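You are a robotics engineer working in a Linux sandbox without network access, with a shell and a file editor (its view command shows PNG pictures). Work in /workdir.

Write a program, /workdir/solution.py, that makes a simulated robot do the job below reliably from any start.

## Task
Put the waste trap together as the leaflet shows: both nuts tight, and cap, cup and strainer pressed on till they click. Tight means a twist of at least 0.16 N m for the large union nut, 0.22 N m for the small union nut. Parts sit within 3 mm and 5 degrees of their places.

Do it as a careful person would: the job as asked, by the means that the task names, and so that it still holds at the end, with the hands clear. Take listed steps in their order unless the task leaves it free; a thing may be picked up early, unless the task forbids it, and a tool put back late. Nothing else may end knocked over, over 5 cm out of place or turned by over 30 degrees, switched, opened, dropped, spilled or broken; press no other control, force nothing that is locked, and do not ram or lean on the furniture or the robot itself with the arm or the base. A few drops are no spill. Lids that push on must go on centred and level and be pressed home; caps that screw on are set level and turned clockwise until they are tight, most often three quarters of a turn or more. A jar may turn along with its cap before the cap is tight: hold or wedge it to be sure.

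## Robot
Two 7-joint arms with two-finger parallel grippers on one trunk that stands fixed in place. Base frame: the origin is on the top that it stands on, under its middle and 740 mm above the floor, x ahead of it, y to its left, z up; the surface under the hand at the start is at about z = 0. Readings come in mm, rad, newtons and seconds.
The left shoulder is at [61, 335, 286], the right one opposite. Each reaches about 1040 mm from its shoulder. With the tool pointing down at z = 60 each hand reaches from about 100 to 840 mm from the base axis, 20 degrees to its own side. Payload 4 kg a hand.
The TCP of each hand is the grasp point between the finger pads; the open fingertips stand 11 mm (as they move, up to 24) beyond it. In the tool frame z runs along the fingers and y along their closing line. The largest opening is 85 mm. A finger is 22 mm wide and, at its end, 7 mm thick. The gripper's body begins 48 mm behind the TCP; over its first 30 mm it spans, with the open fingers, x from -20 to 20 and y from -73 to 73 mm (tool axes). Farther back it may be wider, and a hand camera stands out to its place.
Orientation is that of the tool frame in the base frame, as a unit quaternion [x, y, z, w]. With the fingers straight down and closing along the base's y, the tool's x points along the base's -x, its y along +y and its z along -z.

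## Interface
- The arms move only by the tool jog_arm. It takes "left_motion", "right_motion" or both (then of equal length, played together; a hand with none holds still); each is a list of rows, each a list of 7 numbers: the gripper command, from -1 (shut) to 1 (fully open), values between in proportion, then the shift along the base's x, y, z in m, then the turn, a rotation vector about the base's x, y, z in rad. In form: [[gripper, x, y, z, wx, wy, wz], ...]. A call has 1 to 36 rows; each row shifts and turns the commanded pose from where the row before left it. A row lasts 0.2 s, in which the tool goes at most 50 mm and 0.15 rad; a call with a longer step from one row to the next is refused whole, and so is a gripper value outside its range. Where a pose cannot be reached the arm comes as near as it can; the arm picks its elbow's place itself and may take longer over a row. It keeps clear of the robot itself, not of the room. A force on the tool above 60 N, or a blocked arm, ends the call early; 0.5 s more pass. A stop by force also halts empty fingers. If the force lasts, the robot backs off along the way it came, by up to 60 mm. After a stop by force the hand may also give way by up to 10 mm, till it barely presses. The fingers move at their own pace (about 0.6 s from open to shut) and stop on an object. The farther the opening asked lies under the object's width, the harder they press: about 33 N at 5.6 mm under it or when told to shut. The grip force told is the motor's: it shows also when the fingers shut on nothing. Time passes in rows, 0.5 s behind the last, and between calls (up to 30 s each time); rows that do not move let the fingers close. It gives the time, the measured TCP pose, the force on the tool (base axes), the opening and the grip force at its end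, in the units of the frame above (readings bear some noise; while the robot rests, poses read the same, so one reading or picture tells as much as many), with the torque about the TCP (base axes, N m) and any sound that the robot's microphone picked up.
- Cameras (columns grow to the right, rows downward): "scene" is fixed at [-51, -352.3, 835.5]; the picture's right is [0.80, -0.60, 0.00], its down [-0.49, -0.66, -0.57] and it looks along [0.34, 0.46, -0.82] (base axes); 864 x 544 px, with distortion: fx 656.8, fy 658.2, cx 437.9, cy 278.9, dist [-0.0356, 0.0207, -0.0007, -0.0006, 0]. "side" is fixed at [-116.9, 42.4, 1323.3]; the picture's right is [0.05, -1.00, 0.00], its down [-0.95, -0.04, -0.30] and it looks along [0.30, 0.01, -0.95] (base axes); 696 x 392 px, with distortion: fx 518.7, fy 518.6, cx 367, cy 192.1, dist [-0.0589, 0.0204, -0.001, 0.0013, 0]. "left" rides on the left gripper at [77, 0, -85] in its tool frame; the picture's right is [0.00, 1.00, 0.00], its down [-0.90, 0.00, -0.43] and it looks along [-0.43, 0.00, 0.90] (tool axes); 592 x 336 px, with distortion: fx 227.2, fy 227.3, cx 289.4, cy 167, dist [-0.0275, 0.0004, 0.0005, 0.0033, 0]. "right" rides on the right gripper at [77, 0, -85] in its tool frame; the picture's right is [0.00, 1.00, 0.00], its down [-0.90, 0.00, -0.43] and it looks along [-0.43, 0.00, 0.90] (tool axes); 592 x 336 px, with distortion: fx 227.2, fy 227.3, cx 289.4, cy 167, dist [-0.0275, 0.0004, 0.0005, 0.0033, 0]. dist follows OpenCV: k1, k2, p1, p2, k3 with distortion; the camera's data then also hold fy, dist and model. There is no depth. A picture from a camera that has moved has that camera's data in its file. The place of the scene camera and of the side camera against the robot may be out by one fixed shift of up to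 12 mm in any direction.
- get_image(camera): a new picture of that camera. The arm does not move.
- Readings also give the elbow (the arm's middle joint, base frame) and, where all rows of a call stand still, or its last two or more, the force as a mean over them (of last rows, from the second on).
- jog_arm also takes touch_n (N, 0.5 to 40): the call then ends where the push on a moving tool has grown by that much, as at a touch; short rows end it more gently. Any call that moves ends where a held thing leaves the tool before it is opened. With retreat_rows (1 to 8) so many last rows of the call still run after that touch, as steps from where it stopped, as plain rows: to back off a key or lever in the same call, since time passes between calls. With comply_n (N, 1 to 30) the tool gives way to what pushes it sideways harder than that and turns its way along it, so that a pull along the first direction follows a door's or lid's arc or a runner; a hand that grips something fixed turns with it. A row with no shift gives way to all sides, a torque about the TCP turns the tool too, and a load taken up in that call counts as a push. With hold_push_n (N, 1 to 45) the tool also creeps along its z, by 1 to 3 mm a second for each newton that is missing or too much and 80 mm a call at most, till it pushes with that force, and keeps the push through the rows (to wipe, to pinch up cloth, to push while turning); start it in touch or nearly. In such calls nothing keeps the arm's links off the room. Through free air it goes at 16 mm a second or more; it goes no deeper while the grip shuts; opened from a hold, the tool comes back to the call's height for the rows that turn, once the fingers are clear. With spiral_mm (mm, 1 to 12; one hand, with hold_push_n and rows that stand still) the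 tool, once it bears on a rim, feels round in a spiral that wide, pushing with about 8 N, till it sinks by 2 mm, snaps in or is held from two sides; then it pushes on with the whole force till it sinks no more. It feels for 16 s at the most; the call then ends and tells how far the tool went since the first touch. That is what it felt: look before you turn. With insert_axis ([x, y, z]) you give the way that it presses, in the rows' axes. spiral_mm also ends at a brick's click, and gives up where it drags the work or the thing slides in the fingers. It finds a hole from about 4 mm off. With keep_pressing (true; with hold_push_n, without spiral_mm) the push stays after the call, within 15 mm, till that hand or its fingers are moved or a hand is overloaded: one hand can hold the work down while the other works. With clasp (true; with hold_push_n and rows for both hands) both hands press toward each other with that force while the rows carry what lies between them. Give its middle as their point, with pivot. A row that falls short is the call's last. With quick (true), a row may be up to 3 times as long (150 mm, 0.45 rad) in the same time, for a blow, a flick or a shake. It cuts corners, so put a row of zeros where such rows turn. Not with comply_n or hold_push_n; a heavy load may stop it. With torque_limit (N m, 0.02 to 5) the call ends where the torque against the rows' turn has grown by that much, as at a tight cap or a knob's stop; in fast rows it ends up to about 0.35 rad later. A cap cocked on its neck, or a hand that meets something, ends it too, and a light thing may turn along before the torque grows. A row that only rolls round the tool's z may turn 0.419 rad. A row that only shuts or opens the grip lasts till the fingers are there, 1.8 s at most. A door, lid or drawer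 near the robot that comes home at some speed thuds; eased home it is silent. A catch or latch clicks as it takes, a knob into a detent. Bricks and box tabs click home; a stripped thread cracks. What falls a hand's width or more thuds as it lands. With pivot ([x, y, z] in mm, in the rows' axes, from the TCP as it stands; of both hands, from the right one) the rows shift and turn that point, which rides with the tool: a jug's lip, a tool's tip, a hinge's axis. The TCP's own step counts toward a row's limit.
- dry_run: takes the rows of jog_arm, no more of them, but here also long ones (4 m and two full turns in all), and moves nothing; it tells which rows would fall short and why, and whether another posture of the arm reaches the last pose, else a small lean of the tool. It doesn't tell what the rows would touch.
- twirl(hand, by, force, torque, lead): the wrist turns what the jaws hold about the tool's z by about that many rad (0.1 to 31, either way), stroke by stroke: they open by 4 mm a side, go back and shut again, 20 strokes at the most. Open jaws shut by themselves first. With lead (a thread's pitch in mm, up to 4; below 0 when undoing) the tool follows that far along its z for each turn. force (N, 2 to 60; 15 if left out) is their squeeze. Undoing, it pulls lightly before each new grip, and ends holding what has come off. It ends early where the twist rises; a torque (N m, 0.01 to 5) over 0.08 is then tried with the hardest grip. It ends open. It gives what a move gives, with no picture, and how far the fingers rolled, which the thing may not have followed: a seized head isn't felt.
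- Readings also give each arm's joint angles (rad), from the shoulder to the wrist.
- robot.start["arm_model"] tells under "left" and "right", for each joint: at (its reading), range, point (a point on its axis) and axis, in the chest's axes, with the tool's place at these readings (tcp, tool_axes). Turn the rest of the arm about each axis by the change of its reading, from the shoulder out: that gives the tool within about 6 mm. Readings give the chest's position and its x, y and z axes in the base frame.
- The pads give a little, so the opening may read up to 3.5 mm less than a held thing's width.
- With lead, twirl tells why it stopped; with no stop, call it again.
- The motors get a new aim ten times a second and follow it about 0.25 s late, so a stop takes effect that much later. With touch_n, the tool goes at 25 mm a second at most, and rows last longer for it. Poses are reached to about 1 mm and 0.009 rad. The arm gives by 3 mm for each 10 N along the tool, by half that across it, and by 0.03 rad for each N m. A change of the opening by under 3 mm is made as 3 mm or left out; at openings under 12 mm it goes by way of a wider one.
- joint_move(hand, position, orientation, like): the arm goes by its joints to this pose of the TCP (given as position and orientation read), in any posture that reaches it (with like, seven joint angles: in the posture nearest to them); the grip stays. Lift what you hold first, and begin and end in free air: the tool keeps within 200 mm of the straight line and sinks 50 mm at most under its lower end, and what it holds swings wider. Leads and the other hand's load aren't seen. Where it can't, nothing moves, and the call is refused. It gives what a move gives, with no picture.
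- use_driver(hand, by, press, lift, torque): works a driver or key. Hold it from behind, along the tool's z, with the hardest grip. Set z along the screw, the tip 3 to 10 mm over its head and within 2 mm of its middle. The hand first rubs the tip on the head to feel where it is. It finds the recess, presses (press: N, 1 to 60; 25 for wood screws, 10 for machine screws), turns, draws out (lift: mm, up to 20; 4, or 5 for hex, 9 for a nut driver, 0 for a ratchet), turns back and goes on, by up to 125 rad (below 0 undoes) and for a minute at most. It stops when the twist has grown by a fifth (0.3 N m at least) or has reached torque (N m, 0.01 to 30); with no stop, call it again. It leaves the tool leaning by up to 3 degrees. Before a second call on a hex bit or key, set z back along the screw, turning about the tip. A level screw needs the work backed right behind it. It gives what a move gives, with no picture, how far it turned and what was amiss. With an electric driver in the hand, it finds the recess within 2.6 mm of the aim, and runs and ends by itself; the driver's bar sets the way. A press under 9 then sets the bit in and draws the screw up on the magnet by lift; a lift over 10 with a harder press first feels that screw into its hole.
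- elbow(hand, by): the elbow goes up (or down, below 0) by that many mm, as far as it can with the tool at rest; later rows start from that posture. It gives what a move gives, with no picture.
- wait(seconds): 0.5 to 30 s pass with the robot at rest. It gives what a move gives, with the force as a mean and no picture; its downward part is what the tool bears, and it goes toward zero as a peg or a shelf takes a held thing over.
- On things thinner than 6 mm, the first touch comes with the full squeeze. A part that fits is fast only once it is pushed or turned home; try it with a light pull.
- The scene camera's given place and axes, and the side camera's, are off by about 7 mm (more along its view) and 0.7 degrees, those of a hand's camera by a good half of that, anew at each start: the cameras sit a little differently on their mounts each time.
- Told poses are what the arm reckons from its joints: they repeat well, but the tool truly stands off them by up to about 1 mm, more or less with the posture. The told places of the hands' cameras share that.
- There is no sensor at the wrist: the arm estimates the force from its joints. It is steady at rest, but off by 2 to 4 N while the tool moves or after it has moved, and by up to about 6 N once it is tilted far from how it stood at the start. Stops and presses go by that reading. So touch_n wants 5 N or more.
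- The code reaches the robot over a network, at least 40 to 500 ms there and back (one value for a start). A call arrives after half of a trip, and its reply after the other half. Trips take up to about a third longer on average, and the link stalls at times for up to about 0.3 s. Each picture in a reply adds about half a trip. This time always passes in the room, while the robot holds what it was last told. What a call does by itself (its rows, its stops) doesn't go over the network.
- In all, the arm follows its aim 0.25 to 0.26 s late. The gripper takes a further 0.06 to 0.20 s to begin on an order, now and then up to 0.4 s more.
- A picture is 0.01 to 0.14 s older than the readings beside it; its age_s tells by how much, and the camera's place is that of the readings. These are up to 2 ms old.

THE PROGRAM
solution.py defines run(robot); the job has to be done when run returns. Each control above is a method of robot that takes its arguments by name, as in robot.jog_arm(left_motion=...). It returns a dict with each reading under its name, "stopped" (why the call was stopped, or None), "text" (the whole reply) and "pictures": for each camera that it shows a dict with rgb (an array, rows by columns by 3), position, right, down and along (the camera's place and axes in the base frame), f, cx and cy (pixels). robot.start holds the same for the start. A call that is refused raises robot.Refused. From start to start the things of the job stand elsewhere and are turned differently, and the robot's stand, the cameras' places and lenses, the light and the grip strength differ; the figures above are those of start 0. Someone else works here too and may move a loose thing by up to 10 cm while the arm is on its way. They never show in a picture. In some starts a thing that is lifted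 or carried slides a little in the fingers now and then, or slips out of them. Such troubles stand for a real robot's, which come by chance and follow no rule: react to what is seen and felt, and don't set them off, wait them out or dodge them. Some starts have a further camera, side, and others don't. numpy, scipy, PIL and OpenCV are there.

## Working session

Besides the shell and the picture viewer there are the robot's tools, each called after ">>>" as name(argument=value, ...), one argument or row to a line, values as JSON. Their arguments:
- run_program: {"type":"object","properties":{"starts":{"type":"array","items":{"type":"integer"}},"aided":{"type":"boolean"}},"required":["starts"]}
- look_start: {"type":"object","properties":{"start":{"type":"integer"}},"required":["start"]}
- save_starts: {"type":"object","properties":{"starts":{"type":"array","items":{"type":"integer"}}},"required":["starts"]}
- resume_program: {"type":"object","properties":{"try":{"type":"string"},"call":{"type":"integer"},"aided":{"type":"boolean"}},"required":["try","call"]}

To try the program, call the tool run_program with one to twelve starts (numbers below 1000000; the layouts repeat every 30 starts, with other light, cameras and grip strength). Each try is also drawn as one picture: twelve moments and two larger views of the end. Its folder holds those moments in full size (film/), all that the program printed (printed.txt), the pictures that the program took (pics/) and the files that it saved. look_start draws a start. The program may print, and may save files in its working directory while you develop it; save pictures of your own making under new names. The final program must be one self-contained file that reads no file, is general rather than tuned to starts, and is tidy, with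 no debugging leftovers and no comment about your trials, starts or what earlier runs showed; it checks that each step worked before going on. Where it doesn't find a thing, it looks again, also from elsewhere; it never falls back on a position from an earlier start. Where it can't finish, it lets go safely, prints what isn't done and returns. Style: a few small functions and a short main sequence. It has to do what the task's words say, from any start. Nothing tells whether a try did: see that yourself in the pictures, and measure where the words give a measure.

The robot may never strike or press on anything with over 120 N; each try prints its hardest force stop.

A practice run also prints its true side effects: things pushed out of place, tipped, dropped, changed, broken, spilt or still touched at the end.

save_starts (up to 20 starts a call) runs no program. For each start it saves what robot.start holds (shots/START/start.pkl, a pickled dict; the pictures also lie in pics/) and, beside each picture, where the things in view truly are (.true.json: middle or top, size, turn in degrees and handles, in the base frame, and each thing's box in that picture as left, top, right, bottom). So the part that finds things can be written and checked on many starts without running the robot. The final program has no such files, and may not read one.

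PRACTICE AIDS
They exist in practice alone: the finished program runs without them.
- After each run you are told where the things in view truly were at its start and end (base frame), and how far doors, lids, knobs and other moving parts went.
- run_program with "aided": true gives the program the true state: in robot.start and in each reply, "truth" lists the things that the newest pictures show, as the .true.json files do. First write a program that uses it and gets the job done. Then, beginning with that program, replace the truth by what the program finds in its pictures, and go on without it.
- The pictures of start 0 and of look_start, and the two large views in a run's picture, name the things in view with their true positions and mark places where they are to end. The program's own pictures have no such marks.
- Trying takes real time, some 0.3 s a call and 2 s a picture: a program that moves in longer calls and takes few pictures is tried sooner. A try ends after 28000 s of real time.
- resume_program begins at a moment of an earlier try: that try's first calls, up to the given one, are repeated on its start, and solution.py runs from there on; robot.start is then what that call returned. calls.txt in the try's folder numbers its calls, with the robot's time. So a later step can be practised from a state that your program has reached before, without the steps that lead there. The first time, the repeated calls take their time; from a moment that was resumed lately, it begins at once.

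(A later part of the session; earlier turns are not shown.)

```bash
cd /workdir; cat src/d_arm.py src/e_scene.py
```

```text
# ---------------------------------------------------------------- moving

class Mishap(Exception):
    """A step went wrong in a way that a fresh look and another try may mend."""

    def __init__(self, what, place=None):
        super().__init__(what)
        self.place = place


def turns_between(first, second):
    return Rotation.from_matrix(second @ np.swapaxes(first, -1, -2)).as_rotvec()


def upright_tool(headings):
    return turn(np.multiply.outer(headings, Z)) @ DOWN


class Arm:
    """One arm. A posture is its bearing, lean, elbow bend and three wrist angles, with the elbow straight up."""
    UPPER, FORE, HAND = 420.8, 314.4, 309.4
    LOW, HIGH = np.array([[-2.4, -1.0, 0.25, -2.3, 0.3, -2.6], [2.4, 1.9, 2.5, 2.3, 1.95, 2.6]])
    FLIP = np.diag([-1.0, -1.0, 1.0])

    def __init__(self, robot, side, sign):
        self.robot, self.side, self.sign = robot, side, sign
        self.shoulder = np.array([60, 335 * sign, 286])
        self.mount = np.zeros(6)  # how the camera sits off its told place and axes
        self.held = None  # the held body, in the tool frame
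        self.sounds = []
        self.note(robot.start)
        self.asked = self.opening

    def note(self, reply):
        self.position, self.force, self.joints = (
            np.array(reply[f'{self.side}_{key}'], float) for key in ('position', 'ft_force', 'joint angles'))
        self.rotation = Rotation.from_quat(reply[f'{self.side}_orientation']).as_matrix()
        self.opening, self.squeeze = reply[f'{self.side}_opening'], reply[f'{self.side}_gripper_force']
        if reply.get('heard'):
            self.sounds.append(str(reply['heard']))
        return reply

    def call(self, control, **arguments):
        try:
            return self.note(getattr(self.robot, control)(**arguments))
        except self.robot.Refused as refusal:
            raise Mishap(f'the robot refused: {refusal}') from refusal

    def load(self):
        """The held body in the room."""
        return self.held.carried(self.position, self.rotation)

    def points(self, opening):
        """Points all over the hand and what it holds, in the tool frame."""
        if self.held:
            return np.vstack([hand_points(round(self.opening)), self.held.outline(CAMERA)[0]])
        return hand_points(round(opening))

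    def parking(self):
        return np.array([330, 610 * self.sign, 310.0]), upright_tool(self.sign * 2.2)

    def postures(self, positions, rotations):
        wrists = positions - self.HAND * rotations[..., 2] - self.shoulder
        cosines = (norm(wrists) ** 2 - self.UPPER ** 2 - self.FORE ** 2) / (2 * self.UPPER * self.FORE)
        bends = np.clip(np.arccos(np.clip(cosines, -1, 1)), self.LOW[2] - 0.02, self.HIGH[2] + 0.02)
        bearings = np.arctan2(wrists[:, 1], wrists[:, 0])
        leans = angle_between(wrists, Z) - np.arctan2(self.FORE * np.sin(bends), self.UPPER + self.FORE * np.cos(bends))
        forearms = Rotation.from_euler('ZY', np.c_[bearings, leans + bends])
        return np.c_[bearings, leans, bends, (forearms.inv() * Rotation.from_matrix(rotations @ self.FLIP)).as_euler('ZYZ')]

    def poses(self, postures):
        uppers = Rotation.from_euler('ZY', postures[:, :2])
        forearms = uppers * Rotation.from_rotvec(postures[:, 2:3] * Y)
        rotations = (forearms * Rotation.from_euler('ZYZ', postures[:, 3:])).as_matrix() @ self.FLIP
        return self.shoulder + uppers.apply(self.UPPER * Z) + forearms.apply(self.FORE * Z) + self.HAND * rotations[..., 2], rotations

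    def strain(self, positions, rotations):
        """A cost for each pose that grows near the joints' limits and is infinite beyond them."""
        postures = self.postures(positions, rotations)
        room = np.minimum(postures - self.LOW, self.HIGH - postures)
        return np.where(room.min(1) > 0, 0.6 * np.exp(-abs(room) / 0.25).sum(1), np.inf)

    def effort(self, positions, rotations):
        """About how many seconds it takes to get to each pose."""
        changes = self.postures(positions, rotations) - self.postures(self.position[None], self.rotation[None])
        return abs(changes[:, 5]) / 0.7 + norm(positions - self.position) / 200

    def jog(self, shifts, turns, **options):
        """Plays the rows and tells whether a touch ended them."""
        rows = np.c_[np.full(len(shifts), np.clip(self.asked / 42.5 - 1, -1, 1)), np.divide(shifts, 1000), turns].tolist()
        for first in range(0, len(rows), 36):
            stopped = self.call('jog_arm', **{f'{self.side}_motion': rows[first:first + 36]}, **options)['stopped']
            if stopped and 'left the tool' in stopped and self.held:
                self.held = None
                raise Mishap('it slipped out of the fingers', self.position)
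            if stopped and 'left the tool' not in stopped and not options:
                raise Mishap(f'the {self.side} arm was stopped: {stopped}')
            if stopped:
                return True
        return False

    def shift(self, shift, turning=(0, 0, 0), step=20, **options):
        count = int(max(norm(shift) / step, norm(turning) / 0.12)) + 1
        return self.jog([np.divide(shift, count)] * count, [np.divide(turning, count)] * count, **options)

    def settle(self, position, rotation, tolerance=1):
        """Goes straight to a pose nearby and makes good what it falls short by."""
        for _ in range(4):
            shift, turning = position - self.position, turns_between(self.rotation, rotation)
            if norm(shift * [1, 1, 0.4]) > tolerance or norm(turning) > 0.012:
                self.shift(shift * (1 if norm(shift) > 2 else 0.7), turning)
        self.expect(position, 3)

    def expect(self, position, tolerance):
        if norm((position - self.position) * [1, 1, 0.4]) > tolerance:
            raise Mishap(f'the {self.side} arm fell short of its goal')

    def grip(self, opening):
        self.asked = opening
        self.shift(0 * Z)

    def route(self, position, rotation, height, bulge):
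        """Poses that go straight up to a height, across by the joints and bulging away from the trunk, and straight down."""
        def riser(foot, turned):
            return self.postures(np.linspace(foot, [*foot[:2], height], 12), np.tile(turned, (12, 1, 1)))

        up, down = riser(self.position, self.rotation), riser(position, rotation)[::-1]
        up[:, 5] = self.sign * self.joints[6] + wrap(up[:, 5] - self.sign * self.joints[6])
        positions, rotations = self.poses(np.vstack([up, np.linspace(up[-1], down[0], 30), down]))
        positions[12:-12, 0] += bulge * np.sqrt(np.linspace(0, 2, 30) * np.linspace(2, 0, 30))
        return positions, rotations

    def travel(self, position, rotation, bodies, opening=None):
        """Goes to a pose over the bodies, as low as clears them well."""
        self.asked = self.asked if opening is None else opening
        points, best, most = self.points(max(self.opening, self.asked)), None, 0
        for bulge, lift in lattice([0, 50, 100], np.arange(0, 330, 30)):
            positions, rotations = self.route(position, rotation, max(self.position[2], position[2]) + lift, bulge)
            room = min(gaps(p + points @ r.T, bodies).min() for p, r in zip(positions[13:-13], rotations[13:-13]))
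            if room > most + 2:
                best, most = (np.vstack([self.position, positions]), np.vstack([[self.rotation], rotations])), room
            if most > 18:
                break
        if best is None:
            raise Mishap(f'the {self.side} arm finds no clear way')
        self.follow(*best)
        self.expect(position, 25)

    def follow(self, positions, rotations):
        """Follows closely spaced poses, easing in and out."""
        efforts = np.maximum(norm(np.diff(positions, axis=0)) / 40, norm(turns_between(rotations[:-1], rotations[1:])) / 0.14)
        times = np.r_[0, np.cumsum(efforts + 1e-6)]
        paces = np.r_[0, 0.4, np.ones(int(times[-1])), 0.6, 0.2]
        moments = np.minimum(np.cumsum(paces) / paces.sum(), 1) * times[-1]
        places = np.transpose([np.interp(moments, times, column) for column in positions.T])
        turned = Slerp(times, Rotation.from_matrix(rotations))(moments).as_matrix()
        self.jog(np.diff(places, axis=0), turns_between(turned[:-1], turned[1:]))

    def unfold(self, position, rotation):
        """Goes by the joints into the posture with the elbow straight up."""
        angles = self.postures(position[None], rotation[None])[0] * [-self.sign, 1, 1, self.sign, 1, self.sign]
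        self.call('joint_move', hand=self.side, position=position.tolist(), like=np.insert(angles, 2, 0).tolist(),
                  orientation=Rotation.from_matrix(rotation).as_quat().tolist())

    def park(self, bodies):
        """Goes out of the other arm's way and puts the elbow up again if it has swung aside."""
        self.travel(*self.parking(), bodies, 85)
        if abs(self.joints[2]) > 0.4:
            self.unfold(*self.parking())

    def look(self):
        picture = self.robot.get_image(camera=self.side)['pictures'][self.side]
        return View(picture, self.mount, Body(gripper(self.opening), self.position, self.rotation))


# ---------------------------------------------------------------- knowing where things are

HEADINGS = np.arange(0, 2 * np.pi, np.pi / 12)
CIRCLE = np.c_[np.cos(HEADINGS), np.sin(HEADINGS), 0 * HEADINGS]
SWEEP = [(307, 60, 0), (327, 338, 0.6), (350, 57, 1.6), (424, 113, 3.0), (408, 284, 3.5), (350, 303, 4.7)]
TABLE = np.array([[110, -500, -8], [610, 540, 104]])


def cheapest(costs, surcharge):
    """The index and total of the cheapest choice. The surcharge is dear to work out, so it is asked only while it can matter."""
    best, least, floor = None, np.inf, 4
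    for i in np.argsort(costs):
        if costs[i] + 0.7 * floor >= least:
            break
        extra = surcharge(i)
        floor = min(floor, extra)
        if costs[i] + extra < least:
            best, least = i, costs[i] + extra
    return best, least


class Scene:
    """The arms, and where the things were last seen. The trap's body grows by each part that is done."""

    def __init__(self, robot):
        self.arms = [Arm(robot, 'left', 1), Arm(robot, 'right', -1)]
        self.arm, self.trap, self.props, self.loose, self.done = None, None, [], {}, []

    def seat(self, part):
        return part.at(self.trap.point(part.seat))

    def top(self):
        return max([113] + [part.seat[2] + part.shape.half for part in self.done])

    def things(self, but=None):
        return [self.trap] * bool(self.trap) + self.clutter(but)

    def clutter(self, but=None):
        return self.props + [body for part, body in self.loose.items() if part is not but]

    def obstacles(self, but=None):
        return [FURNITURE, *self.things(but)]

    def use(self, arm):
        """Parks the arm that was at work, unless it is this one."""
        if self.arm not in (arm, None):
            self.arm.park(self.obstacles())
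        self.arm = arm

    def look_round(self, place, count, distance=80, subject=None):
        """Views of a place from well different sides."""
        arm, views = self.arm, []
        headings, pitches, asides, backs = lattice(HEADINGS[::2], [0, -0.5, 0.6], [-35, 0, 60], distance + np.array([0, 40, 100, 160])).T
        rotations = upright_tool(headings) @ turn(pitches[:, None] * Y)
        positions = place - asides[:, None] * rotations[..., 0] - backs[:, None] * rotations[..., 2]
        eyes = positions + rotations @ CAMERA
        costs = norm(eyes - place) / 60 + arm.strain(positions, rotations) + 6 * abs(pitches)
        probes = place + 20 * CIRCLE + 6 * Z

        @lru_cache(None)
        def drawback(i):
            if gaps(positions[i] + arm.points(85) @ rotations[i].T, self.obstacles()).min() < 20:
                return np.inf
            return 5 * hidden(eyes[i], probes, self.things(subject)).mean()

        for _ in range(count):
            best, _ = cheapest(costs + 0.15 * arm.effort(positions, rotations), drawback)
            if best is None:
                raise Mishap('there is no room to look')
            arm.travel(positions[best], rotations[best], self.obstacles(), None if arm.held else 85)
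            views.append(arm.look())
            costs = costs + 5 * np.exp(-angle_between(eyes - place, eyes[best] - place) / 0.45)
        return views

    def sweep(self, arm, shift):
        """Views of an arm's half of the table."""
        self.use(arm)
        for x, y, heading in SWEEP:
            position = np.array([x, arm.sign * y, max(210, self.top() + 60)]) + shift * [1, arm.sign, 1]
            arm.travel(position, upright_tool(arm.sign * heading), self.obstacles(), 85)
            yield arm.look()

    def calibrate(self, views):
        """Finds the trap and, from how it looks from all sides, how the working arm's camera sits."""
        self.trap = find_standing(views, self.trap or TRAP, 'neutral', (14, 74, 106))
        close = [view for x in (0, 100) for view in self.look_round(self.trap.point((x, 0, self.top())), 2, 45)]
        own = [view for view in views + close if view.mount is self.arm.mount]
        for _ in range(2):
            self.trap, quality = refine(own, self.trap, STANDING, [4, 4, 0.04, 3, 3, 7, 0.01, 0.01, 0.01], self.clutter(), self.arm.mount)
        if quality < 0.35:
            self.arm.mount[:] = 0
            raise Mishap('the trap does not show clearly')

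    def survey(self, shift=0 * Z):
        """Looks over the whole table with both arms."""
        views, self.loose = [], {}
        for arm in sorted(self.arms, key=lambda each: each is not self.arm):
            views += self.sweep(arm, shift)
            if not arm.mount.any():
                self.calibrate(views)
        self.track_trap(views)
        board = refine(views, find_standing(views, BOARD, 'green', (7,)), STANDING, [4, 4, 0.02], [self.trap])[0]
        leaflet = refine(views, find_standing(views, LEAFLET, 'neutral', (2,)), STANDING, [6, 8, 0.02], [self.trap])[0]
        self.props = [board if board.rotation[0, 0] > 0 else board.moved(0, np.pi * Z), leaflet]
        self.update(views, *TABLE)

    def search(self, place):
        """Looks afresh at what lies round a place."""
        views = self.look_round(np.r_[place[:2], 20], 6, 170)
        self.track_trap(views)
        self.update(views, *np.clip(np.r_[place[:2], 0] + np.outer([-170, 170], [1, 1, 1]), *TABLE))

    def update(self, views, low, high):
        found = find_parts(views, [part for part in PARTS if part not in self.done], low, high,
                           [self.trap, self.props[1]], [self.trap, *self.props])
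        self.loose.update(found)

    def track_trap(self, views, others=()):
        """Follows the trap's small shifts, and looks for it again if it isn't where it was."""
        trap, quality = refine(views, self.trap, STANDING, [3, 3, 0.04], [*others, *self.clutter()])
        if quality < 0.3:
            views = self.look_round(self.trap.point((45, 0, 60)), 5, self.top() + 30)
            trap = find_standing(views, self.trap, 'neutral', (14, 74, 106))
            trap, quality = refine(views, trap, STANDING, [4, 4, 0.04])
        if quality < 0.3:
            raise Mishap('the trap does not show clearly')
        self.trap = trap

    def confirm(self, part, views, doubt=False):
        """Measures a loose part again in close views, the last of which has to show it by itself."""
        others = self.things(part)
        body, quality = refine_part(views, part, self.loose[part], others, (3, 3, 2, 0.08, 0.08))
        if doubt:
            level = body.centre[2] - part.depth(body.axis)[()]
            fits = poses_near(part, body.centre, level + np.array([-3, 0, 3]), views, others)
            body, _ = max([(body, quality + 0.04), *fits], key=lambda fit: fit[1])
        if agreement(views[-1:], body, others) < 0.25:
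            raise Mishap('it is no longer where it was seen')
        self.loose[part] = part.settled(body)

    def inspect(self, part):
        """Looks for the part on the trap, and notes where it is."""
        views = self.look_round(self.seat(part).centre, 3, 60, part)
        self.loose.pop(part, None)
        self.track_trap(views, [self.seat(part)])
        seat = self.seat(part)
        body, quality = refine_part(views, part, seat, self.things(), (1.5, 1.5, 3, 0.06, 0.06))
        if quality < 0.4:
            levels = np.arange(seat.centre[2] - part.shape.half, self.top() + 4, 3)
            body, quality = max([(body, quality + 0.04), *poses_near(part, seat.centre, levels, views, self.things())],
                                key=lambda fit: fit[1])
        if quality > 0.35:
            self.loose[part] = part.settled(body)

    def offset(self, part):
        """How far a part is beside its seat, above it, and tilted."""
        body = self.loose[part]
        shift = body.centre - self.seat(part).centre
        return norm(shift[:2]), shift[2], angle_between(body.axis, Z)

    def finish(self, part):
        del self.loose[part]
        self.done.append(part)
        self.trap = Body([solid(part.shape, part.seat), *self.trap.solids], self.trap.centre, self.trap.rotation, self.trap.seen + 1)
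```

```bash
cd /workdir; cat src/f_plan.py src/g_job.py
```

```text
# ---------------------------------------------------------------- choosing how to hold and to place

Grasp = namedtuple('Grasp', 'arm position rotation opening')
APPROACH = 55  # how far back along the fingers a grasp begins
SLACK = 10  # how much wider than a part the fingers open to let it go


def crowding(points, bodies):
    """A cost that grows as the points come near the bodies' solids and is infinite where they touch."""
    nearest = gaps(points, bodies)
    return 2 * np.exp(-nearest / 4).sum() if nearest.min() > 0.6 else np.inf


def swept(position, rotation, opening):
    """The points that the hand passes on its way down and along its fingers to a pose."""
    way = [-back * rotation[:, 2] + up * Z for back, up in ((0, 0), (12, 0), (30, 0), (APPROACH, 0), (APPROACH, 40), (0, 40))]
    return (position + np.array(way)[:, None] + hand_points(round(opening)) @ rotation.T).reshape(-1, 3)


def holding(held, centre, on_side=False):
    """Tool poses, one for each heading, that put a held body upright, or on its side, with its centre there."""
    rotations = upright_tool(HEADINGS)
    axes = rotations @ held.axis
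    rotations = turn(swing(axes, unit(axes * [1, 1, 0]) if on_side else Z)) @ rotations
    return centre - rotations @ held.centre, rotations


def best_pose(arm, positions, rotations, opening, bodies, rise=APPROACH):
    """The pose that suits the arm best and that the open hand can reach and leave, as (cost, position, rotation)."""
    costs = (arm.strain(positions, rotations) + arm.strain(positions + rise * Z, rotations)
             + 0.05 * arm.effort(positions, rotations) + np.where(rotations[:, 2, 2] < -0.45, 0, np.inf))
    best, cost = cheapest(costs, lambda i: crowding(swept(positions[i], rotations[i], opening), bodies))
    return cost, positions[best or 0], rotations[best or 0]


def hover_height(scene, part):
    """How far above its seat a part is held while it is lined up."""
    return scene.top() + 22 + part.shape.half - part.seat[2]


def plan_placing(scene, arm, part, held):
    return best_pose(arm, *holding(held, scene.seat(part).centre + part.travel * Z), part.grip.width + SLACK,
                     scene.obstacles(part), hover_height(scene, part))


def plan_sighting(scene, part, position, rotation):
    """A place near the one over the seat from which the camera sees the seat past the hand and its load."""
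    arm, ahead = scene.arm, unit(rotation[:, 0] * [1, 1, 0])
    probes = scene.seat(part).centre + (part.travel - part.shape.half) * Z + part.shape.radius * CIRCLE
    probes[:, 2] = np.maximum(probes[:, 2], 113)
    places = position + lattice([0, -25, -50], [0, -30, 30]) @ [ahead, np.cross(Z, ahead)]

    def drawback(i):
        if gaps(places[i] + arm.points(0) @ rotation.T, scene.obstacles()).min() < 10:
            return np.inf
        hand = [Body(gripper(arm.opening), places[i], rotation), arm.held.carried(places[i], rotation)]
        return 4 * hidden(places[i] + rotation @ CAMERA, probes, hand).mean()

    costs = norm(places - position) / 50 + arm.strain(places, np.tile(rotation, (len(places), 1, 1)))
    return places[np.argmin([cost + drawback(i) for i, cost in enumerate(costs)])]


def grasp_poses(part, body):
    """Tool poses all round a part, with their openings and what speaks against them."""
    grip = part.grip
    spins, pitches, depths, slacks = lattice(HEADINGS, grip.pitches, [1, 0.55] if grip.beyond else [1], [16, 8]).T
    level = unit(np.cross(Z, body.axis) + 1e-6 * Y)
    rotations = np.c_[np.cross(level, body.axis), level, body.axis] @ upright_tool(spins) @ turn(pitches[:, None] * Y)
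    corners = 11 * np.sign(pitches * grip.wall)
    offsets = np.c_[corners, np.full(len(spins), grip.wall), grip.beyond * depths - fingertip(grip.width)]
    positions = body.centre + (grip.height - part.shape.half) * body.axis + np.einsum('nij,nj->ni', rotations, offsets)
    slants = angle_between(rotations[..., 2], -Z)
    costs = (4 * abs(pitches) + 1.5 * slants + 3 * abs(rotations[:, 2, 1]) + 3 * (1 - depths) + (16 - slacks) / 8
             + np.where(slants < 1, 0, np.inf))
    return positions, rotations, grip.width + slacks, costs


def plan_grasp(scene, part):
    """The best way to take a part, if at all possible so that it can go straight onto the trap."""
    body, others = scene.loose[part], scene.obstacles(part)
    positions, rotations, openings, costs = grasp_poses(part, body)

    @lru_cache(None)
    def placing(arm, centre, axis):
        cost = plan_placing(scene, arm, part, part.at(centre, np.array(axis)))[0]
        return min(cost, 15 if axis[2] < -0.45 else 30)

    def surcharge(arm, i):
        position, rotation = positions[i], rotations[i]
        hand = np.vstack([swept(position, rotation, openings[i]), position + hand_points(round(part.grip.width + 4)) @ rotation.T])
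        cost = crowding(hand, others) + 0.3 * crowding(hand, [body])
        centre, axis = (body.centre - position) @ rotation, body.axis @ rotation
        return cost if cost == np.inf else cost + placing(arm, tuple(centre.round()), tuple(axis.round(2)))

    plans = []
    for arm in scene.arms:
        reach = arm.strain(positions, rotations) + arm.strain(positions - APPROACH * rotations[..., 2], rotations)
        change = 1.5 * (arm is not scene.arm) + 0.05 * arm.effort(positions, rotations)
        plans.append((arm, *cheapest(costs + reach + change, lambda i: surcharge(arm, i))))
    arm, best, _ = min(plans, key=lambda plan: plan[2])
    if best is None:
        raise Mishap('the fingers find no room round it')
    return Grasp(arm, positions[best], rotations[best], openings[best])


def plan_parking(scene, part):
    """Where to set the held part down: on a free, level spot, upright if the hand allows and else on its side."""
    arm, board = scene.arm, scene.props[0]
    spots = lattice(np.arange(230, 440, 25.), np.arange(-300, 330, 25.), LEVELS[:2])
    rim = (part.shape.reach + 12) * CIRCLE
    for on_side in (False, True):
        for spot in spots[np.argsort(norm(spots - arm.position))]:
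            borne = (board.distance(spot * [1, 1, 0] + rim + 4 * Z) < 0) == (spot[2] > 0)
            if borne.all() and gaps(spot + rim + 20 * Z, scene.things(part)).min() > 15:
                centre = spot + (part.shape.radius if on_side else part.shape.half) * Z
                cost, position, rotation = best_pose(arm, *holding(arm.held, centre, on_side), part.grip.width + SLACK, scene.obstacles(part))
                if cost < 6:
                    return position, rotation
    raise Mishap('there is no free spot to set it down')


# ---------------------------------------------------------------- the steps

TRIES = 8


def pick_up(scene, part):
    scene.use(plan_grasp(scene, part).arm)
    views = scene.look_round(scene.loose[part].centre, 2, 70, part)
    scene.confirm(part, views, doubt=True)
    (arm, position, rotation, opening), planned = plan_grasp(scene, part), scene.loose[part]
    held = planned.seen_from(position, rotation)
    scene.use(arm)
    arm.travel(position - APPROACH * rotation[:, 2], rotation, scene.obstacles(), opening)
    scene.confirm(part, views + [arm.look()])
    position = position + scene.loose[part].centre - planned.centre
    arm.settle(position - APPROACH * rotation[:, 2], rotation)
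    arm.shift(position - arm.position, step=5, touch_n=7)
    if norm(position - arm.position) > 3:
        raise Mishap('the fingers met something on their way')
    if part is GASKET:
        arm.shift(-6 * Z, step=1.2, touch_n=6)
    arm.grip(0)
    if abs(arm.opening - part.grip.width) > min(4, part.grip.width / 2):
        raise Mishap('the fingers did not close on it')
    del scene.loose[part]
    arm.held = held.moved((position - arm.position)[2] * rotation[2])
    arm.shift(25 * Z, step=10)


def let_go(arm):
    arm.held = None
    arm.grip(arm.opening + SLACK * (arm.squeeze > 5))
    arm.shift(-30 * arm.rotation[:, 2])


def set_down(scene, part):
    arm = scene.arm
    position, rotation = plan_parking(scene, part)
    arm.travel(position + 30 * Z, rotation, scene.obstacles())
    arm.shift(-45 * Z, step=4, touch_n=5)
    scene.loose[part] = part.at(position + rotation @ arm.held.centre, arm.load().axis)
    let_go(arm)


def measure_load(arm, part, view):
    """Measures how the part lies in the fingers, which keep it from rolling unless they hold it by its wall."""
    twists = np.kron(np.eye(2), arm.rotation.T)[:5]
    spread = [2 if part is RED else 0.4, 0.8, 0.6, 0.06, 0.06] if part in RINGS else [2, 0.8, 2, 1e-4, 0.06]
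    near, near_quality = refine([view], arm.load(), twists, spread, search=False)
    body, quality = refine([view], arm.load(), twists, spread)
    if max(quality, near_quality) < 0.22:
        raise Mishap('it does not lie in the fingers as it should')
    body = body if quality > near_quality + 0.04 else near
    arm.held = body.seen_from(arm.position, arm.rotation)


def line_up(scene, part, rotation):
    """Brings the held part upright over its seat, by views that show both."""
    arm = scene.arm

    def hover():
        return scene.seat(part).centre + hover_height(scene, part) * Z - rotation @ arm.held.centre

    for _ in range(4):
        expected = hover()
        arm.travel(plan_sighting(scene, part, expected, rotation), rotation, scene.obstacles())
        view = arm.look()
        measure_load(arm, part, view)
        scene.track_trap([view], [arm.load()])
        tilt = swing(arm.load().axis, Z)
        rotation = turn(tilt * (norm(tilt) > 0.035)) @ arm.rotation
        if norm((hover() - expected)[:2]) < 4 and norm(tilt) < 0.1:
            return arm.settle(hover(), rotation)
    raise Mishap('it does not line up with its seat')


def lower(scene, part):
    """Lowers the held part to where it rests, feeling round for the way where it is held up."""
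    arm = scene.arm

    def left():
        return arm.load().centre[2] - part.seat[2] - part.travel

    arm.shift(-(left() + 3) * Z, step=5, touch_n=6)
    if left() > 6:
        arm.jog([0 * Z] * 2, [0 * Z] * 2, hold_push_n=10, spiral_mm=4, insert_axis=[0, 0, -1])
        arm.shift(-(left() + 3) * Z, step=5, touch_n=6)
    if left() > 6:
        raise Mishap('it does not go on')


def hook_on(scene, part):
    """Slips a ring over its tube like a button through its hole: one side first, which then guides the rest on."""
    arm, bore = scene.arm, part.shape.profile[0, 0]
    centre = scene.seat(part).centre + part.travel * Z

    def pose(side, beyond, above, tilt):
        """The tool's pose that dips the ring toward a side, with the edge of its bore there that far from the rim."""
        lip, tilted = bore * side - part.shape.half * Z, turn(tilt * np.cross(Z, side))
        rotation = turn(swing(arm.load().axis, tilted @ Z)) @ arm.rotation
        return centre + lip + beyond * side + above * Z - tilted @ lip - rotation @ arm.held.centre, rotation

    sides = unit(np.outer([1, -1], arm.rotation[:, 0] * [1, 1, 0]))
    side = sides[arm.strain(*map(np.array, zip(*[pose(side, 0, 0, 0.34) for side in sides]))).argmin()]
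    for stage in (2.5, 6, 0.34), (2.5, -3.6, 0.34), (-1.7, -3.6, 0.34), (-1.7, -3.6, 0.08), (-1.7, -9, 0.03):
        position, rotation = pose(side, *stage)
        arm.shift(position - arm.position, turns_between(arm.rotation, rotation), step=2, **{'touch_n': 5} if stage[1] < -4 else {})


def put_on(scene, part):
    """Takes the held part to the trap, or sets it down for a better grasp. Tells whether it is on the trap."""
    arm = scene.arm
    cost, _, rotation = plan_placing(scene, arm, part, arm.held)
    if cost == np.inf:
        set_down(scene, part)
        return False
    line_up(scene, part, rotation)
    arm.sounds.clear()
    (hook_on if part in (RED, BLUE) else lower)(scene, part)
    scene.loose[part] = arm.load()
    let_go(arm)
    return True


def reach_down(scene, part, opening, tips):
    """Brings the upright hand down the part's axis until the fingertips touch or are at that height.

    Returns the pose that it came from.
    """
    arm = scene.arm
    goal = np.r_[scene.seat(part).centre[:2], tips + fingertip(opening)]
    rise = max(scene.top(), scene.loose[part].centre[2] + part.shape.reach) + 12 - tips
    cost, position, rotation = best_pose(arm, np.tile(goal, (len(HEADINGS), 1)), upright_tool(HEADINGS), opening,
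                                         [FURNITURE, *scene.clutter(part)], rise)
    if cost == np.inf:
        raise Mishap('the hand cannot get over it')
    arm.travel(position + rise * Z, rotation, scene.obstacles(), opening)
    arm.settle(position + rise * Z, rotation)
    arm.shift(-rise * Z, step=5, touch_n=6)
    return position + rise * Z, rotation


def press(scene, part):
    """Pushes the part home with the fingertips. Tells whether it has clicked, if it is to.

    A ring is first tamped flush with its tube's rim, where it tends to jam askew.
    """
    arm, bottom = scene.arm, part.seat[2] - part.shape.half
    strokes = [(part.push[0] - 11, part.travel)] * (part in RINGS) + [part.push]
    for opening, height in strokes:
        above = reach_down(scene, part, opening, bottom + height - 1)
        arm.jog([0 * Z] * 10, [0 * Z] * 10, hold_push_n=34 if part in CLICKING else 9)
        arm.settle(*above, tolerance=2)
    return part not in CLICKING or any('snap' in sound or 'click' in sound for sound in arm.sounds)


def screw(scene, part):
    """Turns the nut clockwise. Tells whether it has come tight."""
    arm, grip = scene.arm, part.grip
    bottom = scene.loose[part].centre[2] - part.shape.half
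    above, _ = reach_down(scene, part, grip.width + SLACK, bottom + grip.height - grip.beyond + 1)
    tight = any('torque asked' in arm.call('twirl', hand=arm.side, by=15, force=15, torque=0.35, lead=2.5)['text']
                for _ in range(3))
    arm.shift(above - arm.position)
    return tight


def square_up(scene, part):
    """Centres the gasket, so that it drops over the cup's lip, by nipping it and the equally wide cup both ways."""
    arm, width = scene.arm, 2 * part.shape.radius
    above, _ = reach_down(scene, part, width + SLACK, part.seat[2] - 10)
    for last in False, True:
        arm.grip(width - 2)
        arm.grip(width + SLACK)
        if not last:
            arm.shift(0 * Z, np.sign(arm.sign * arm.joints[6] + 1e-6) * np.pi / 2 * Z)
    arm.shift(above - arm.position)
    return True


def engaged(scene, part):
    """Whether the part is so far onto its place that pushing or turning takes it home."""
    beside, above, tilt = scene.offset(part)
    if part in (RED, BLUE):
        return beside < 4 and above + part.shape.radius * np.sin(tilt) < part.travel
    return beside < 4 and above < 9 and tilt < 0.12


def seated(scene, part):
    beside, above, tilt = scene.offset(part)
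    return np.hypot(beside, above) < 2.8 and tilt < 0.085


def advance(scene, part, afresh):
    """Takes a part as far toward its seat as it goes in one try."""
    if afresh:
        pick_up(scene, part)
        if not put_on(scene, part):
            return
    drive_home = screw if part in NUTS else square_up if part is GASKET else press
    fast = drive_home(scene, part) if part.travel or not afresh else True
    scene.inspect(part)
    if part not in scene.loose:
        raise Mishap('it does not show on the trap', scene.seat(part).centre)
    if fast and seated(scene, part):
        scene.finish(part)


def recover(scene, part, mishap):
    """Frees the hand and looks for the part afresh: on the trap, where things went wrong, and all over the table."""
    arm = scene.arm
    if arm.held:
        arm.shift(max(0, scene.seat(part).centre[2] + hover_height(scene, part) - arm.load().centre[2]) * Z)
        set_down(scene, part)
        return
    let_go(arm)
    if abs(arm.joints[2]) > 0.8:
        arm.shift(max(0, scene.top() + 140 - arm.position[2]) * Z)
        arm.unfold(arm.position, arm.rotation)
    place = scene.loose.pop(part).centre if part in scene.loose else mishap.place
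    if place is None or norm((place - scene.seat(part).centre)[:2]) < 45:
        scene.inspect(part)
    if place is not None and part not in scene.loose:
        scene.search(place)
    if part not in scene.loose:
        scene.survey(RANDOM.uniform([-40, -40, 0], [0, 80, 60]))


def install(scene, part):
    """Tries until the part is home. One that a further push has not moved on is taken off and put on anew."""
    mishap, afresh = None, True
    for _ in range(TRIES):
        try:
            if mishap:
                recover(scene, part, mishap)
            mishap = None
            if part not in scene.loose:
                raise Mishap('it is nowhere to be seen')
            afresh = not engaged(scene, part) or not (afresh or part in NUTS)
            advance(scene, part, afresh)
        except Mishap as trouble:
            mishap = trouble
            print(f'{part.name}: {mishap}')
        if part in scene.done:
            return True
    return False


def run(robot):
    scene = Scene(robot)
    for arm in scene.arms:
        arm.unfold(*arm.parking())
    scene.survey()
    for part in PARTS:
        if not install(scene, part):
            break
    scene.use(None)
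    print('not done:', [part.name for part in PARTS if part not in scene.done])
```

```bash
cd /workdir; cat wrapper.py batch.py hooks.py devtools.py pl1.py vw.py ed.py q.py; cat lg lgp sm; ls runs | tail -30; nproc; free -g
```

```text
exec(open('/workdir/dev.py').read().replace("/tmp/SRC.py","SRC.py"))
exec(open('/workdir/hooks.py').read())
exec(open('/workdir/dev.py').read().replace("/tmp/SRC.py","SRC.py"))
exec(open('/workdir/hooks.py').read())
TRIES=6
def experiment(robot):
    scene = Scene(robot)
    for arm in scene.arms: arm.unfold(*arm.parking())
    scene.survey()
    NEED={RED:HOSE,SMALL_NUT:RED,CAP:SMALL_NUT,BLUE:PIPE,LARGE_NUT:BLUE,CUP:LARGE_NUT,GASKET:CUP,STRAINER:GASKET}
    for part in PARTS:
        if part in NEED and NEED[part] not in scene.done: continue
        if not install(scene, part) and scene.arm.held: break
    scene.use(None)
    print('not done:', [NAME[part] for part in PARTS if part not in scene.done])
import functools, traceback, inspect as _inspect
_LOG=open('log.txt','w',buffering=1); _PK=open('views.pkl','wb'); _S=dict(t=0,stack=[],n=0,truth={},scene=None,part=None,calls=0)
def log(*a): print(f"{_S['t']:6.1f}",' '*len(_S['stack']),*a,file=_LOG)
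def _fmt(x):
    if isinstance(x,Part): return NAME[x]
    if isinstance(x,Body): return f'<{x.centre.round(1)} t{tiltof(x)}>'
    if isinstance(x,Grasp): return f'G({x.arm.side} {x.position.round(1)} slant {np.degrees(angle_between(x.rotation[:,2],-Z)):.0f} open {x.opening:.0f} {x.arm.postures(x.position[None],x.rotation[None])[0]})'
    if isinstance(x,(tuple,)): return '('+', '.join(map(_fmt,x))+')'
    if isinstance(x,(float,np.floating)): return f'{x:.2f}'
    if isinstance(x,(bool,np.bool_,int,str)): return str(x)
    if isinstance(x,np.ndarray) and x.size<=9: return str(x.round(1).ravel())
    if isinstance(x,dict): return '{'+', '.join(f'{_fmt(k)}:{_fmt(v)}' for k,v in x.items())+'}'
    return ''
def _save(sc,part):
    pose=lambda b:(b.centre,b.rotation)
    pickle.dump(dict(trap=pose(sc.trap),props=[pose(b) for b in sc.props],loose={NAME[p]:pose(b) for p,b in sc.loose.items()},done=[NAME[p] for p in sc.done],mounts=[a.mount for a in sc.arms],arm=sc.arms.index(sc.arm)),open(f'state_{NAME[part]}.pkl','wb'))
def restore(robot,run,name):
    d=pickle.load(open(f'/workdir/runs/{run}/state_{name}.pkl','rb')); robot.start=robot.wait(seconds=0.5); sc=Scene(robot)
    sc.trap=TRAP.at(*d['trap']); sc.props=[B.at(*x) for B,x in zip((BOARD,LEAFLET),d['props'])]; sc.arm=sc.arms[d['arm']]
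    for a,m in zip(sc.arms,d['mounts']): a.mount[:]=m
    for n in d['done']: sc.loose[SHORT[n]]=0; sc.finish(SHORT[n])
    sc.loose={SHORT[n]:SHORT[n].model.at(*x) for n,x in d['loose'].items()}
    return sc
def resume(robot,run,name,last='strainer'):
    sc=restore(robot,run,name)
    for p in PARTS[PARTS.index(SHORT[name]):PARTS.index(SHORT[last])+1]:
        if not install(sc,p): break
    sc.use(None); print('done',[NAME[p] for p in sc.done])
def _wrap(f,name,enter=True):
    @functools.wraps(f)
    def g(*a,**k):
        for x in a:
            if isinstance(x,Scene): _S['scene']=x
            if isinstance(x,Part) and name=='install': _S['part']=x; _save(_S['scene'],x)
        if enter: log('>',name,*[s for s in map(_fmt,a) if s],f"[call {_S['calls']}]")
        _S['stack'].append(name)
        try: r=f(*a,**k)
        except Mishap as e: _S['stack'].pop(); log('!',name,e.args[0]); raise
        _S['stack'].pop()
        if _fmt(r): log('<',name,_fmt(r))
        return r
    return g
for _n in 'install advance recover pick_up put_on set_down line_up lower hook_on press screw square_up take_off'.split():
    if _n in globals(): globals()[_n]=_wrap(globals()[_n],_n)
for _n in 'plan_grasp find_parts agreement plan_parking seated engaged'.split():
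    if _n in globals(): globals()[_n]=_wrap(globals()[_n],_n,False)
for _n in 'survey search calibrate confirm inspect track_trap'.split(): setattr(Scene,_n,_wrap(getattr(Scene,_n),_n))
Scene.offset=_wrap(Scene.offset,'offset',False)
_refine=refine
def refine(views,body,twists,spread,others=(),mount=None,search=True):
    r,q=_refine(views,body,twists,spread,others,mount,search)
    if 'find_parts' not in _S['stack'] and 'agreement' not in _S['stack']:
        log(f'refine v{[v.n for v in views][-4:]} solids {len(body.solids)} {_fmt(r)} d{(r.centre-body.centre).round(1)} rot{np.degrees(turns_between(body.rotation,r.rotation)).round(1)} q {q:.2f}','' if mount is None else mount*[1,1,1,57,57,57])
        pickle.dump(('fit',[v.n for v in views],list(_S['stack']),_S['part'] and NAME[_S['part']],len(body.solids),r.centre,r.rotation,q),_PK); _PK.flush()
    return r,q
_note=Arm.note
def _note2(self,reply):
    _note(self,reply); _S['t']=reply['time_s']; _S['reply']=reply; _S['calls']+=reply['time_s']>0
    if reply['time_s']>0 and not reply.get('pictures'):
        extra=[l[:160] for l in reply['text'].split('\n') if not l.startswith(('left_','right_','time_s','chest','left joints','right joints','truth','stops so far'))]
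        log('.',self.side[0],self.position,'f',self.force,'w',self.opening,self.squeeze,'q3 %.1f q7 %.1f'%(self.joints[2],self.joints[6]),extra or '')
    return reply
Arm.note=_note2
_look=Arm.look
def _look2(self):
    rb=self.robot
    class P:
        def get_image(_,**k): _S['reply']=rb.get_image(**k); _S['calls']+=1; return _S['reply']
    self.robot=P(); v=_look(self); self.robot=rb; v.n=_S['n']; _S['n']+=1; r=_S['reply']; T={t['name']:t for t in r.get('truth',[])}; _S['truth'].update(T)
    pickle.dump(('view',dict(n=v.n,tag=list(_S['stack']),part=_S['part'] and NAME[_S['part']],side=self.side,pic=r['pictures'][self.side],P=self.position,R=self.rotation,w=self.opening,truth=T,mount=self.mount.copy())),_PK); _PK.flush()
    t=_S['part'] and T.get(_S['part'].name); tr=T.get('bottle trap')
    log('view',v.n,t and (t['centre'],t['tilt']) or '',tr and ('trap',true_trap(tr).centre.round(1),tr['yaw']) or '')
    return v
Arm.look=_look2
_run=run
def run(robot):
    t=time.time()
    try: (globals().get('experiment') or _run)(robot)
    except Exception: log(traceback.format_exc()); print(traceback.format_exc()[-500:])
    print('sim',_S['t'],'real',round(time.time()-t),'cpu',round(time.process_time()),'views',_S['n'])
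np.set_printoptions(precision=2,suppress=True,linewidth=160,legacy='1.25')
SHORT=dict(hose=HOSE,pipe=PIPE,red=RED,blue=BLUE,lnut=LARGE_NUT,snut=SMALL_NUT,cap=CAP,cup=CUP,gasket=GASKET,strainer=STRAINER)
NAME={p:k for k,p in SHORT.items()}
FULL={**{k:p.name for k,p in SHORT.items()},'trap':'bottle trap','board':'green work board','leaflet':'waste trap leaflet'}
def load(run):
    o=pickle.load(open(f'/workdir/runs/{run}/out.pkl','rb')); mounts={'left':np.zeros(6),'right':np.zeros(6)}; T={}; views=[]
    for x in o:
        v=View(x['pic'],mounts[x['side']],Body(gripper(x['w']),x['P'],x['R'])); v.side=x['side']; v.tag=x['tag']; views.append(v); T.update(x['truth'])
    return views,{k:T[f] for k,f in FULL.items() if f in T},mounts
def draw(v,bodies,box=None,z=3,occ=(),col=(255,0,255),centre=None,size=60,show=True):
    if centre is not None:
        u=v.project(np.array(centre,float)); box=(int(np.clip(u[0],-500,1500)-size),int(np.clip(u[1],-500,1500)-size),2*size,2*size)
    if box is None: box=(0,0,*v.size)
    im=cv2.warpAffine(v.rgb[:,:,::-1].copy(),np.array([[z,0,-box[0]*z],[0,z,-box[1]*z]],float),(int(box[2]*z),int(box[3]*z)),flags=cv2.INTER_CUBIC)
    for b in bodies:
        P,_=Body(b.solids,b.centre,b.rotation).outline(v.eye)
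        if show: P=P[v.shows(P,[*bodies,*occ])]
        for p in np.clip((v.project(P)-box[:2])*z,-1e4,1e4): cv2.circle(im,(int(p[0]*8),int(p[1]*8)),7,col,-1,cv2.LINE_AA,3)
    return im
def sheet(ims,cols,name='a'):
    ims=list(ims)
    while len(ims)%cols: ims.append(ims[0]*0)
    cv2.imwrite(f'/workdir/v/{name}.png',np.vstack([np.hstack(ims[i:i+cols]) for i in range(0,len(ims),cols)]))
def true_trap(t):
    a=np.radians(t['yaw']); R=turn(a*Z)
    return TRAP.at(np.array([*t['centre'][:2],0])+R@[-45,-1,0],R)
def old_scene(run):
    views,T,m=load(run); S=pickle.load(open('/workdir/scene.pkl','rb'))[run]
    for k in m: m[k][:]=S[0][k]
    tr,bo,le=[B.at(*x) for B,x in zip((TRAP,BOARD,LEAFLET),S[1:])]
    return views,T,(tr,bo if bo.rotation[0,0]>0 else bo.moved(0,np.pi*Z),le)
tiltof=lambda b: round(float(np.degrees(angle_between(b.axis,Z))),1)
yawof=lambda b: round(float(np.degrees(np.arctan2(b.rotation[1,0],b.rotation[0,0]))),1)
from dev import *
TR=json.load(open('/workdir/truth0.json'))
class Fake:
    start=pickle.load(open('/workdir/shots/0/start.pkl','rb'))
def scene_of(n,upto):
    T=TR[str(n)]; sc=Scene(Fake); sc.trap=true_trap(T['bottle trap'])
    b=T['green work board']; l=T['waste trap leaflet']; Rb=turn(np.radians(b['yaw']+90)*Z); Rl=turn(np.radians(l['yaw']+90)*Z)
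    sc.props=[BOARD.at([*b['centre'][:2],0],Rb),LEAFLET.at(np.array([*l['centre'][:2],0])-Rl@[96,0,0],Rl)]
    for a in sc.arms: a.position,a.rotation=a.parking()
    for p in PARTS[:PARTS.index(upto)]: sc.loose[p]=0; sc.finish(p)
    return sc,T
if __name__=='__main__':
  for n in range(30):
    sc,T=scene_of(n,RED); out=[]
    for pitch in (45,30,-30):
        R=DOWN@turn(np.radians(pitch)*Y); pos=R@[11*np.sign(pitch),12.5,-24.5]; held=RED.at(-pos@R,Z@R)
        out.append([round(float(plan_placing(sc,a,RED,held)[0]),1) for a in sc.arms])
    print(n,sc.seat(RED).centre.round(),out,'red at',T['small sealing ring']['centre'])
from dev import *
def read(run):
    f=open(f'/workdir/runs/{run}/views.pkl','rb'); V={}; F=[]; M={'left':np.zeros(6),'right':np.zeros(6)}
    while True:
        try: x=pickle.load(f)
        except Exception: break
        if x[0]=='fit': F.append(x[1:]); continue
        d=x[1]; V[d['n']]=d; M[d['side']][:]=d['mount']
    class L(dict):
        def __missing__(s,n):
            d=V[n]; v=View(d['pic'],M[d['side']],Body(gripper(d['w']),d['P'],d['R'])); v.__dict__.update(n=n,tag=d['tag'],part=d['part'],truth=d['truth'],side=d['side'],w=d['w']); return v
    return L(),V,F
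if __name__=='__main__':
    L,V,F=read(sys.argv[1]); ims=[]
    for n in map(int,sys.argv[2:]):
        v=L[n]; B=[]
        for ns,st,part,k,c,R,q in F:
            if n in ns and k==1 and part and 'survey' not in st: B=[SHORT[part].model.at(c,R)]
        ims.append(draw(v,B,box=(146,20,300,260),z=1.7)); cv2.putText(ims[-1],str(n),(5,20),0,.7,(0,255,255),2)
    sheet(ims,min(3,len(ims)))
def sub(p,*pairs):
    s=open(p).read()
    for a,b in pairs:
        assert a in s,(p,a)
        s=s.replace(a,b)
    open(p,'w').write(s)
import fcntl
def pop(path='/workdir/queue.txt'):
    with open(path,'r+') as f:
        fcntl.flock(f,fcntl.LOCK_EX); L=f.read().split('\n'); f.seek(0); f.truncate(); f.write('\n'.join(L[1:]))
    return eval(L[0])
def tr(arm,part,tag=''):
    arm.look(); t=_S['truth'][part.name]; print(tag,arm.position.round(1),'w',arm.opening,arm.squeeze,'f',arm.force,'|',t['centre'],t['tilt'])
#!/bin/bash
# lg RUN FROM TO
awk -v a=$2 -v b=$3 '$1+0>=a && $1+0<=b' runs/$1/log.txt | sed "s/('trap', array(\(.*\)), \(.*\))/T\1 \2/; s/  */ /g; s/the force on the tool changed by as much as was asked/TOUCH/; s/the commanded pose is now the measured one/SYNC/" | cut -c1-${4:-190}
#!/bin/bash
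# lgp RUN PART [lines] [width]
awk -v p="> install $2 " 'index($0,"> install ")&&f{exit} index($0,p){f=1} f' runs/$1/log.txt | sed "s/('trap', array(\(.*\)), \(.*\))/T\1 \2/; s/  */ /g; s/the force on the tool changed by as much as was asked/TOUCH/; s/the commanded pose is now the measured one/SYNC/; s/; the commanded pose now lies on the row's line, as far along as the tool got//; s/ q3 [-0-9.]* q7 [-0-9.]*//; s/stopped in row/row/; s/ (left hand)//; s/ (right hand)//" | cut -c1-${4:-170} | head -${3:-1000}
#!/bin/bash
# sm RUN PART: condensed
./lgp $1 $2 2000 ${4:-150} | grep -E "plan_grasp G|! |view|plan_parking|offset|find_parts|> (press|screw|hook_on|lower|search|survey|inspect)|left the tool|heard|Traceback" | awk '/ view /{k=$4 $5 $6 $7; if(k==p) next; p=k; sub(/ T\[.*/,"")} {print}' | grep -vE "! (advance|pick_up|put_on)" | head -${3:-60}
035_start42
036_start42
037_start30
038_start42
039_start32
039_start33
039_start38
039_start47
039_start48
039_start60
040_start32
040_start33
040_start38
040_start47
040_start48
040_start60
041_start38
042_start48
043_start63
043_start67
043_start68
043_start69
043_start70
043_start71
043_start73
043_start77
043_start80
043_start85
043_start87
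043_start89
2
               total        used        free      shared  buff/cache   available
Mem:               3           0           3           0           0           3
Swap:              0           0           0
```

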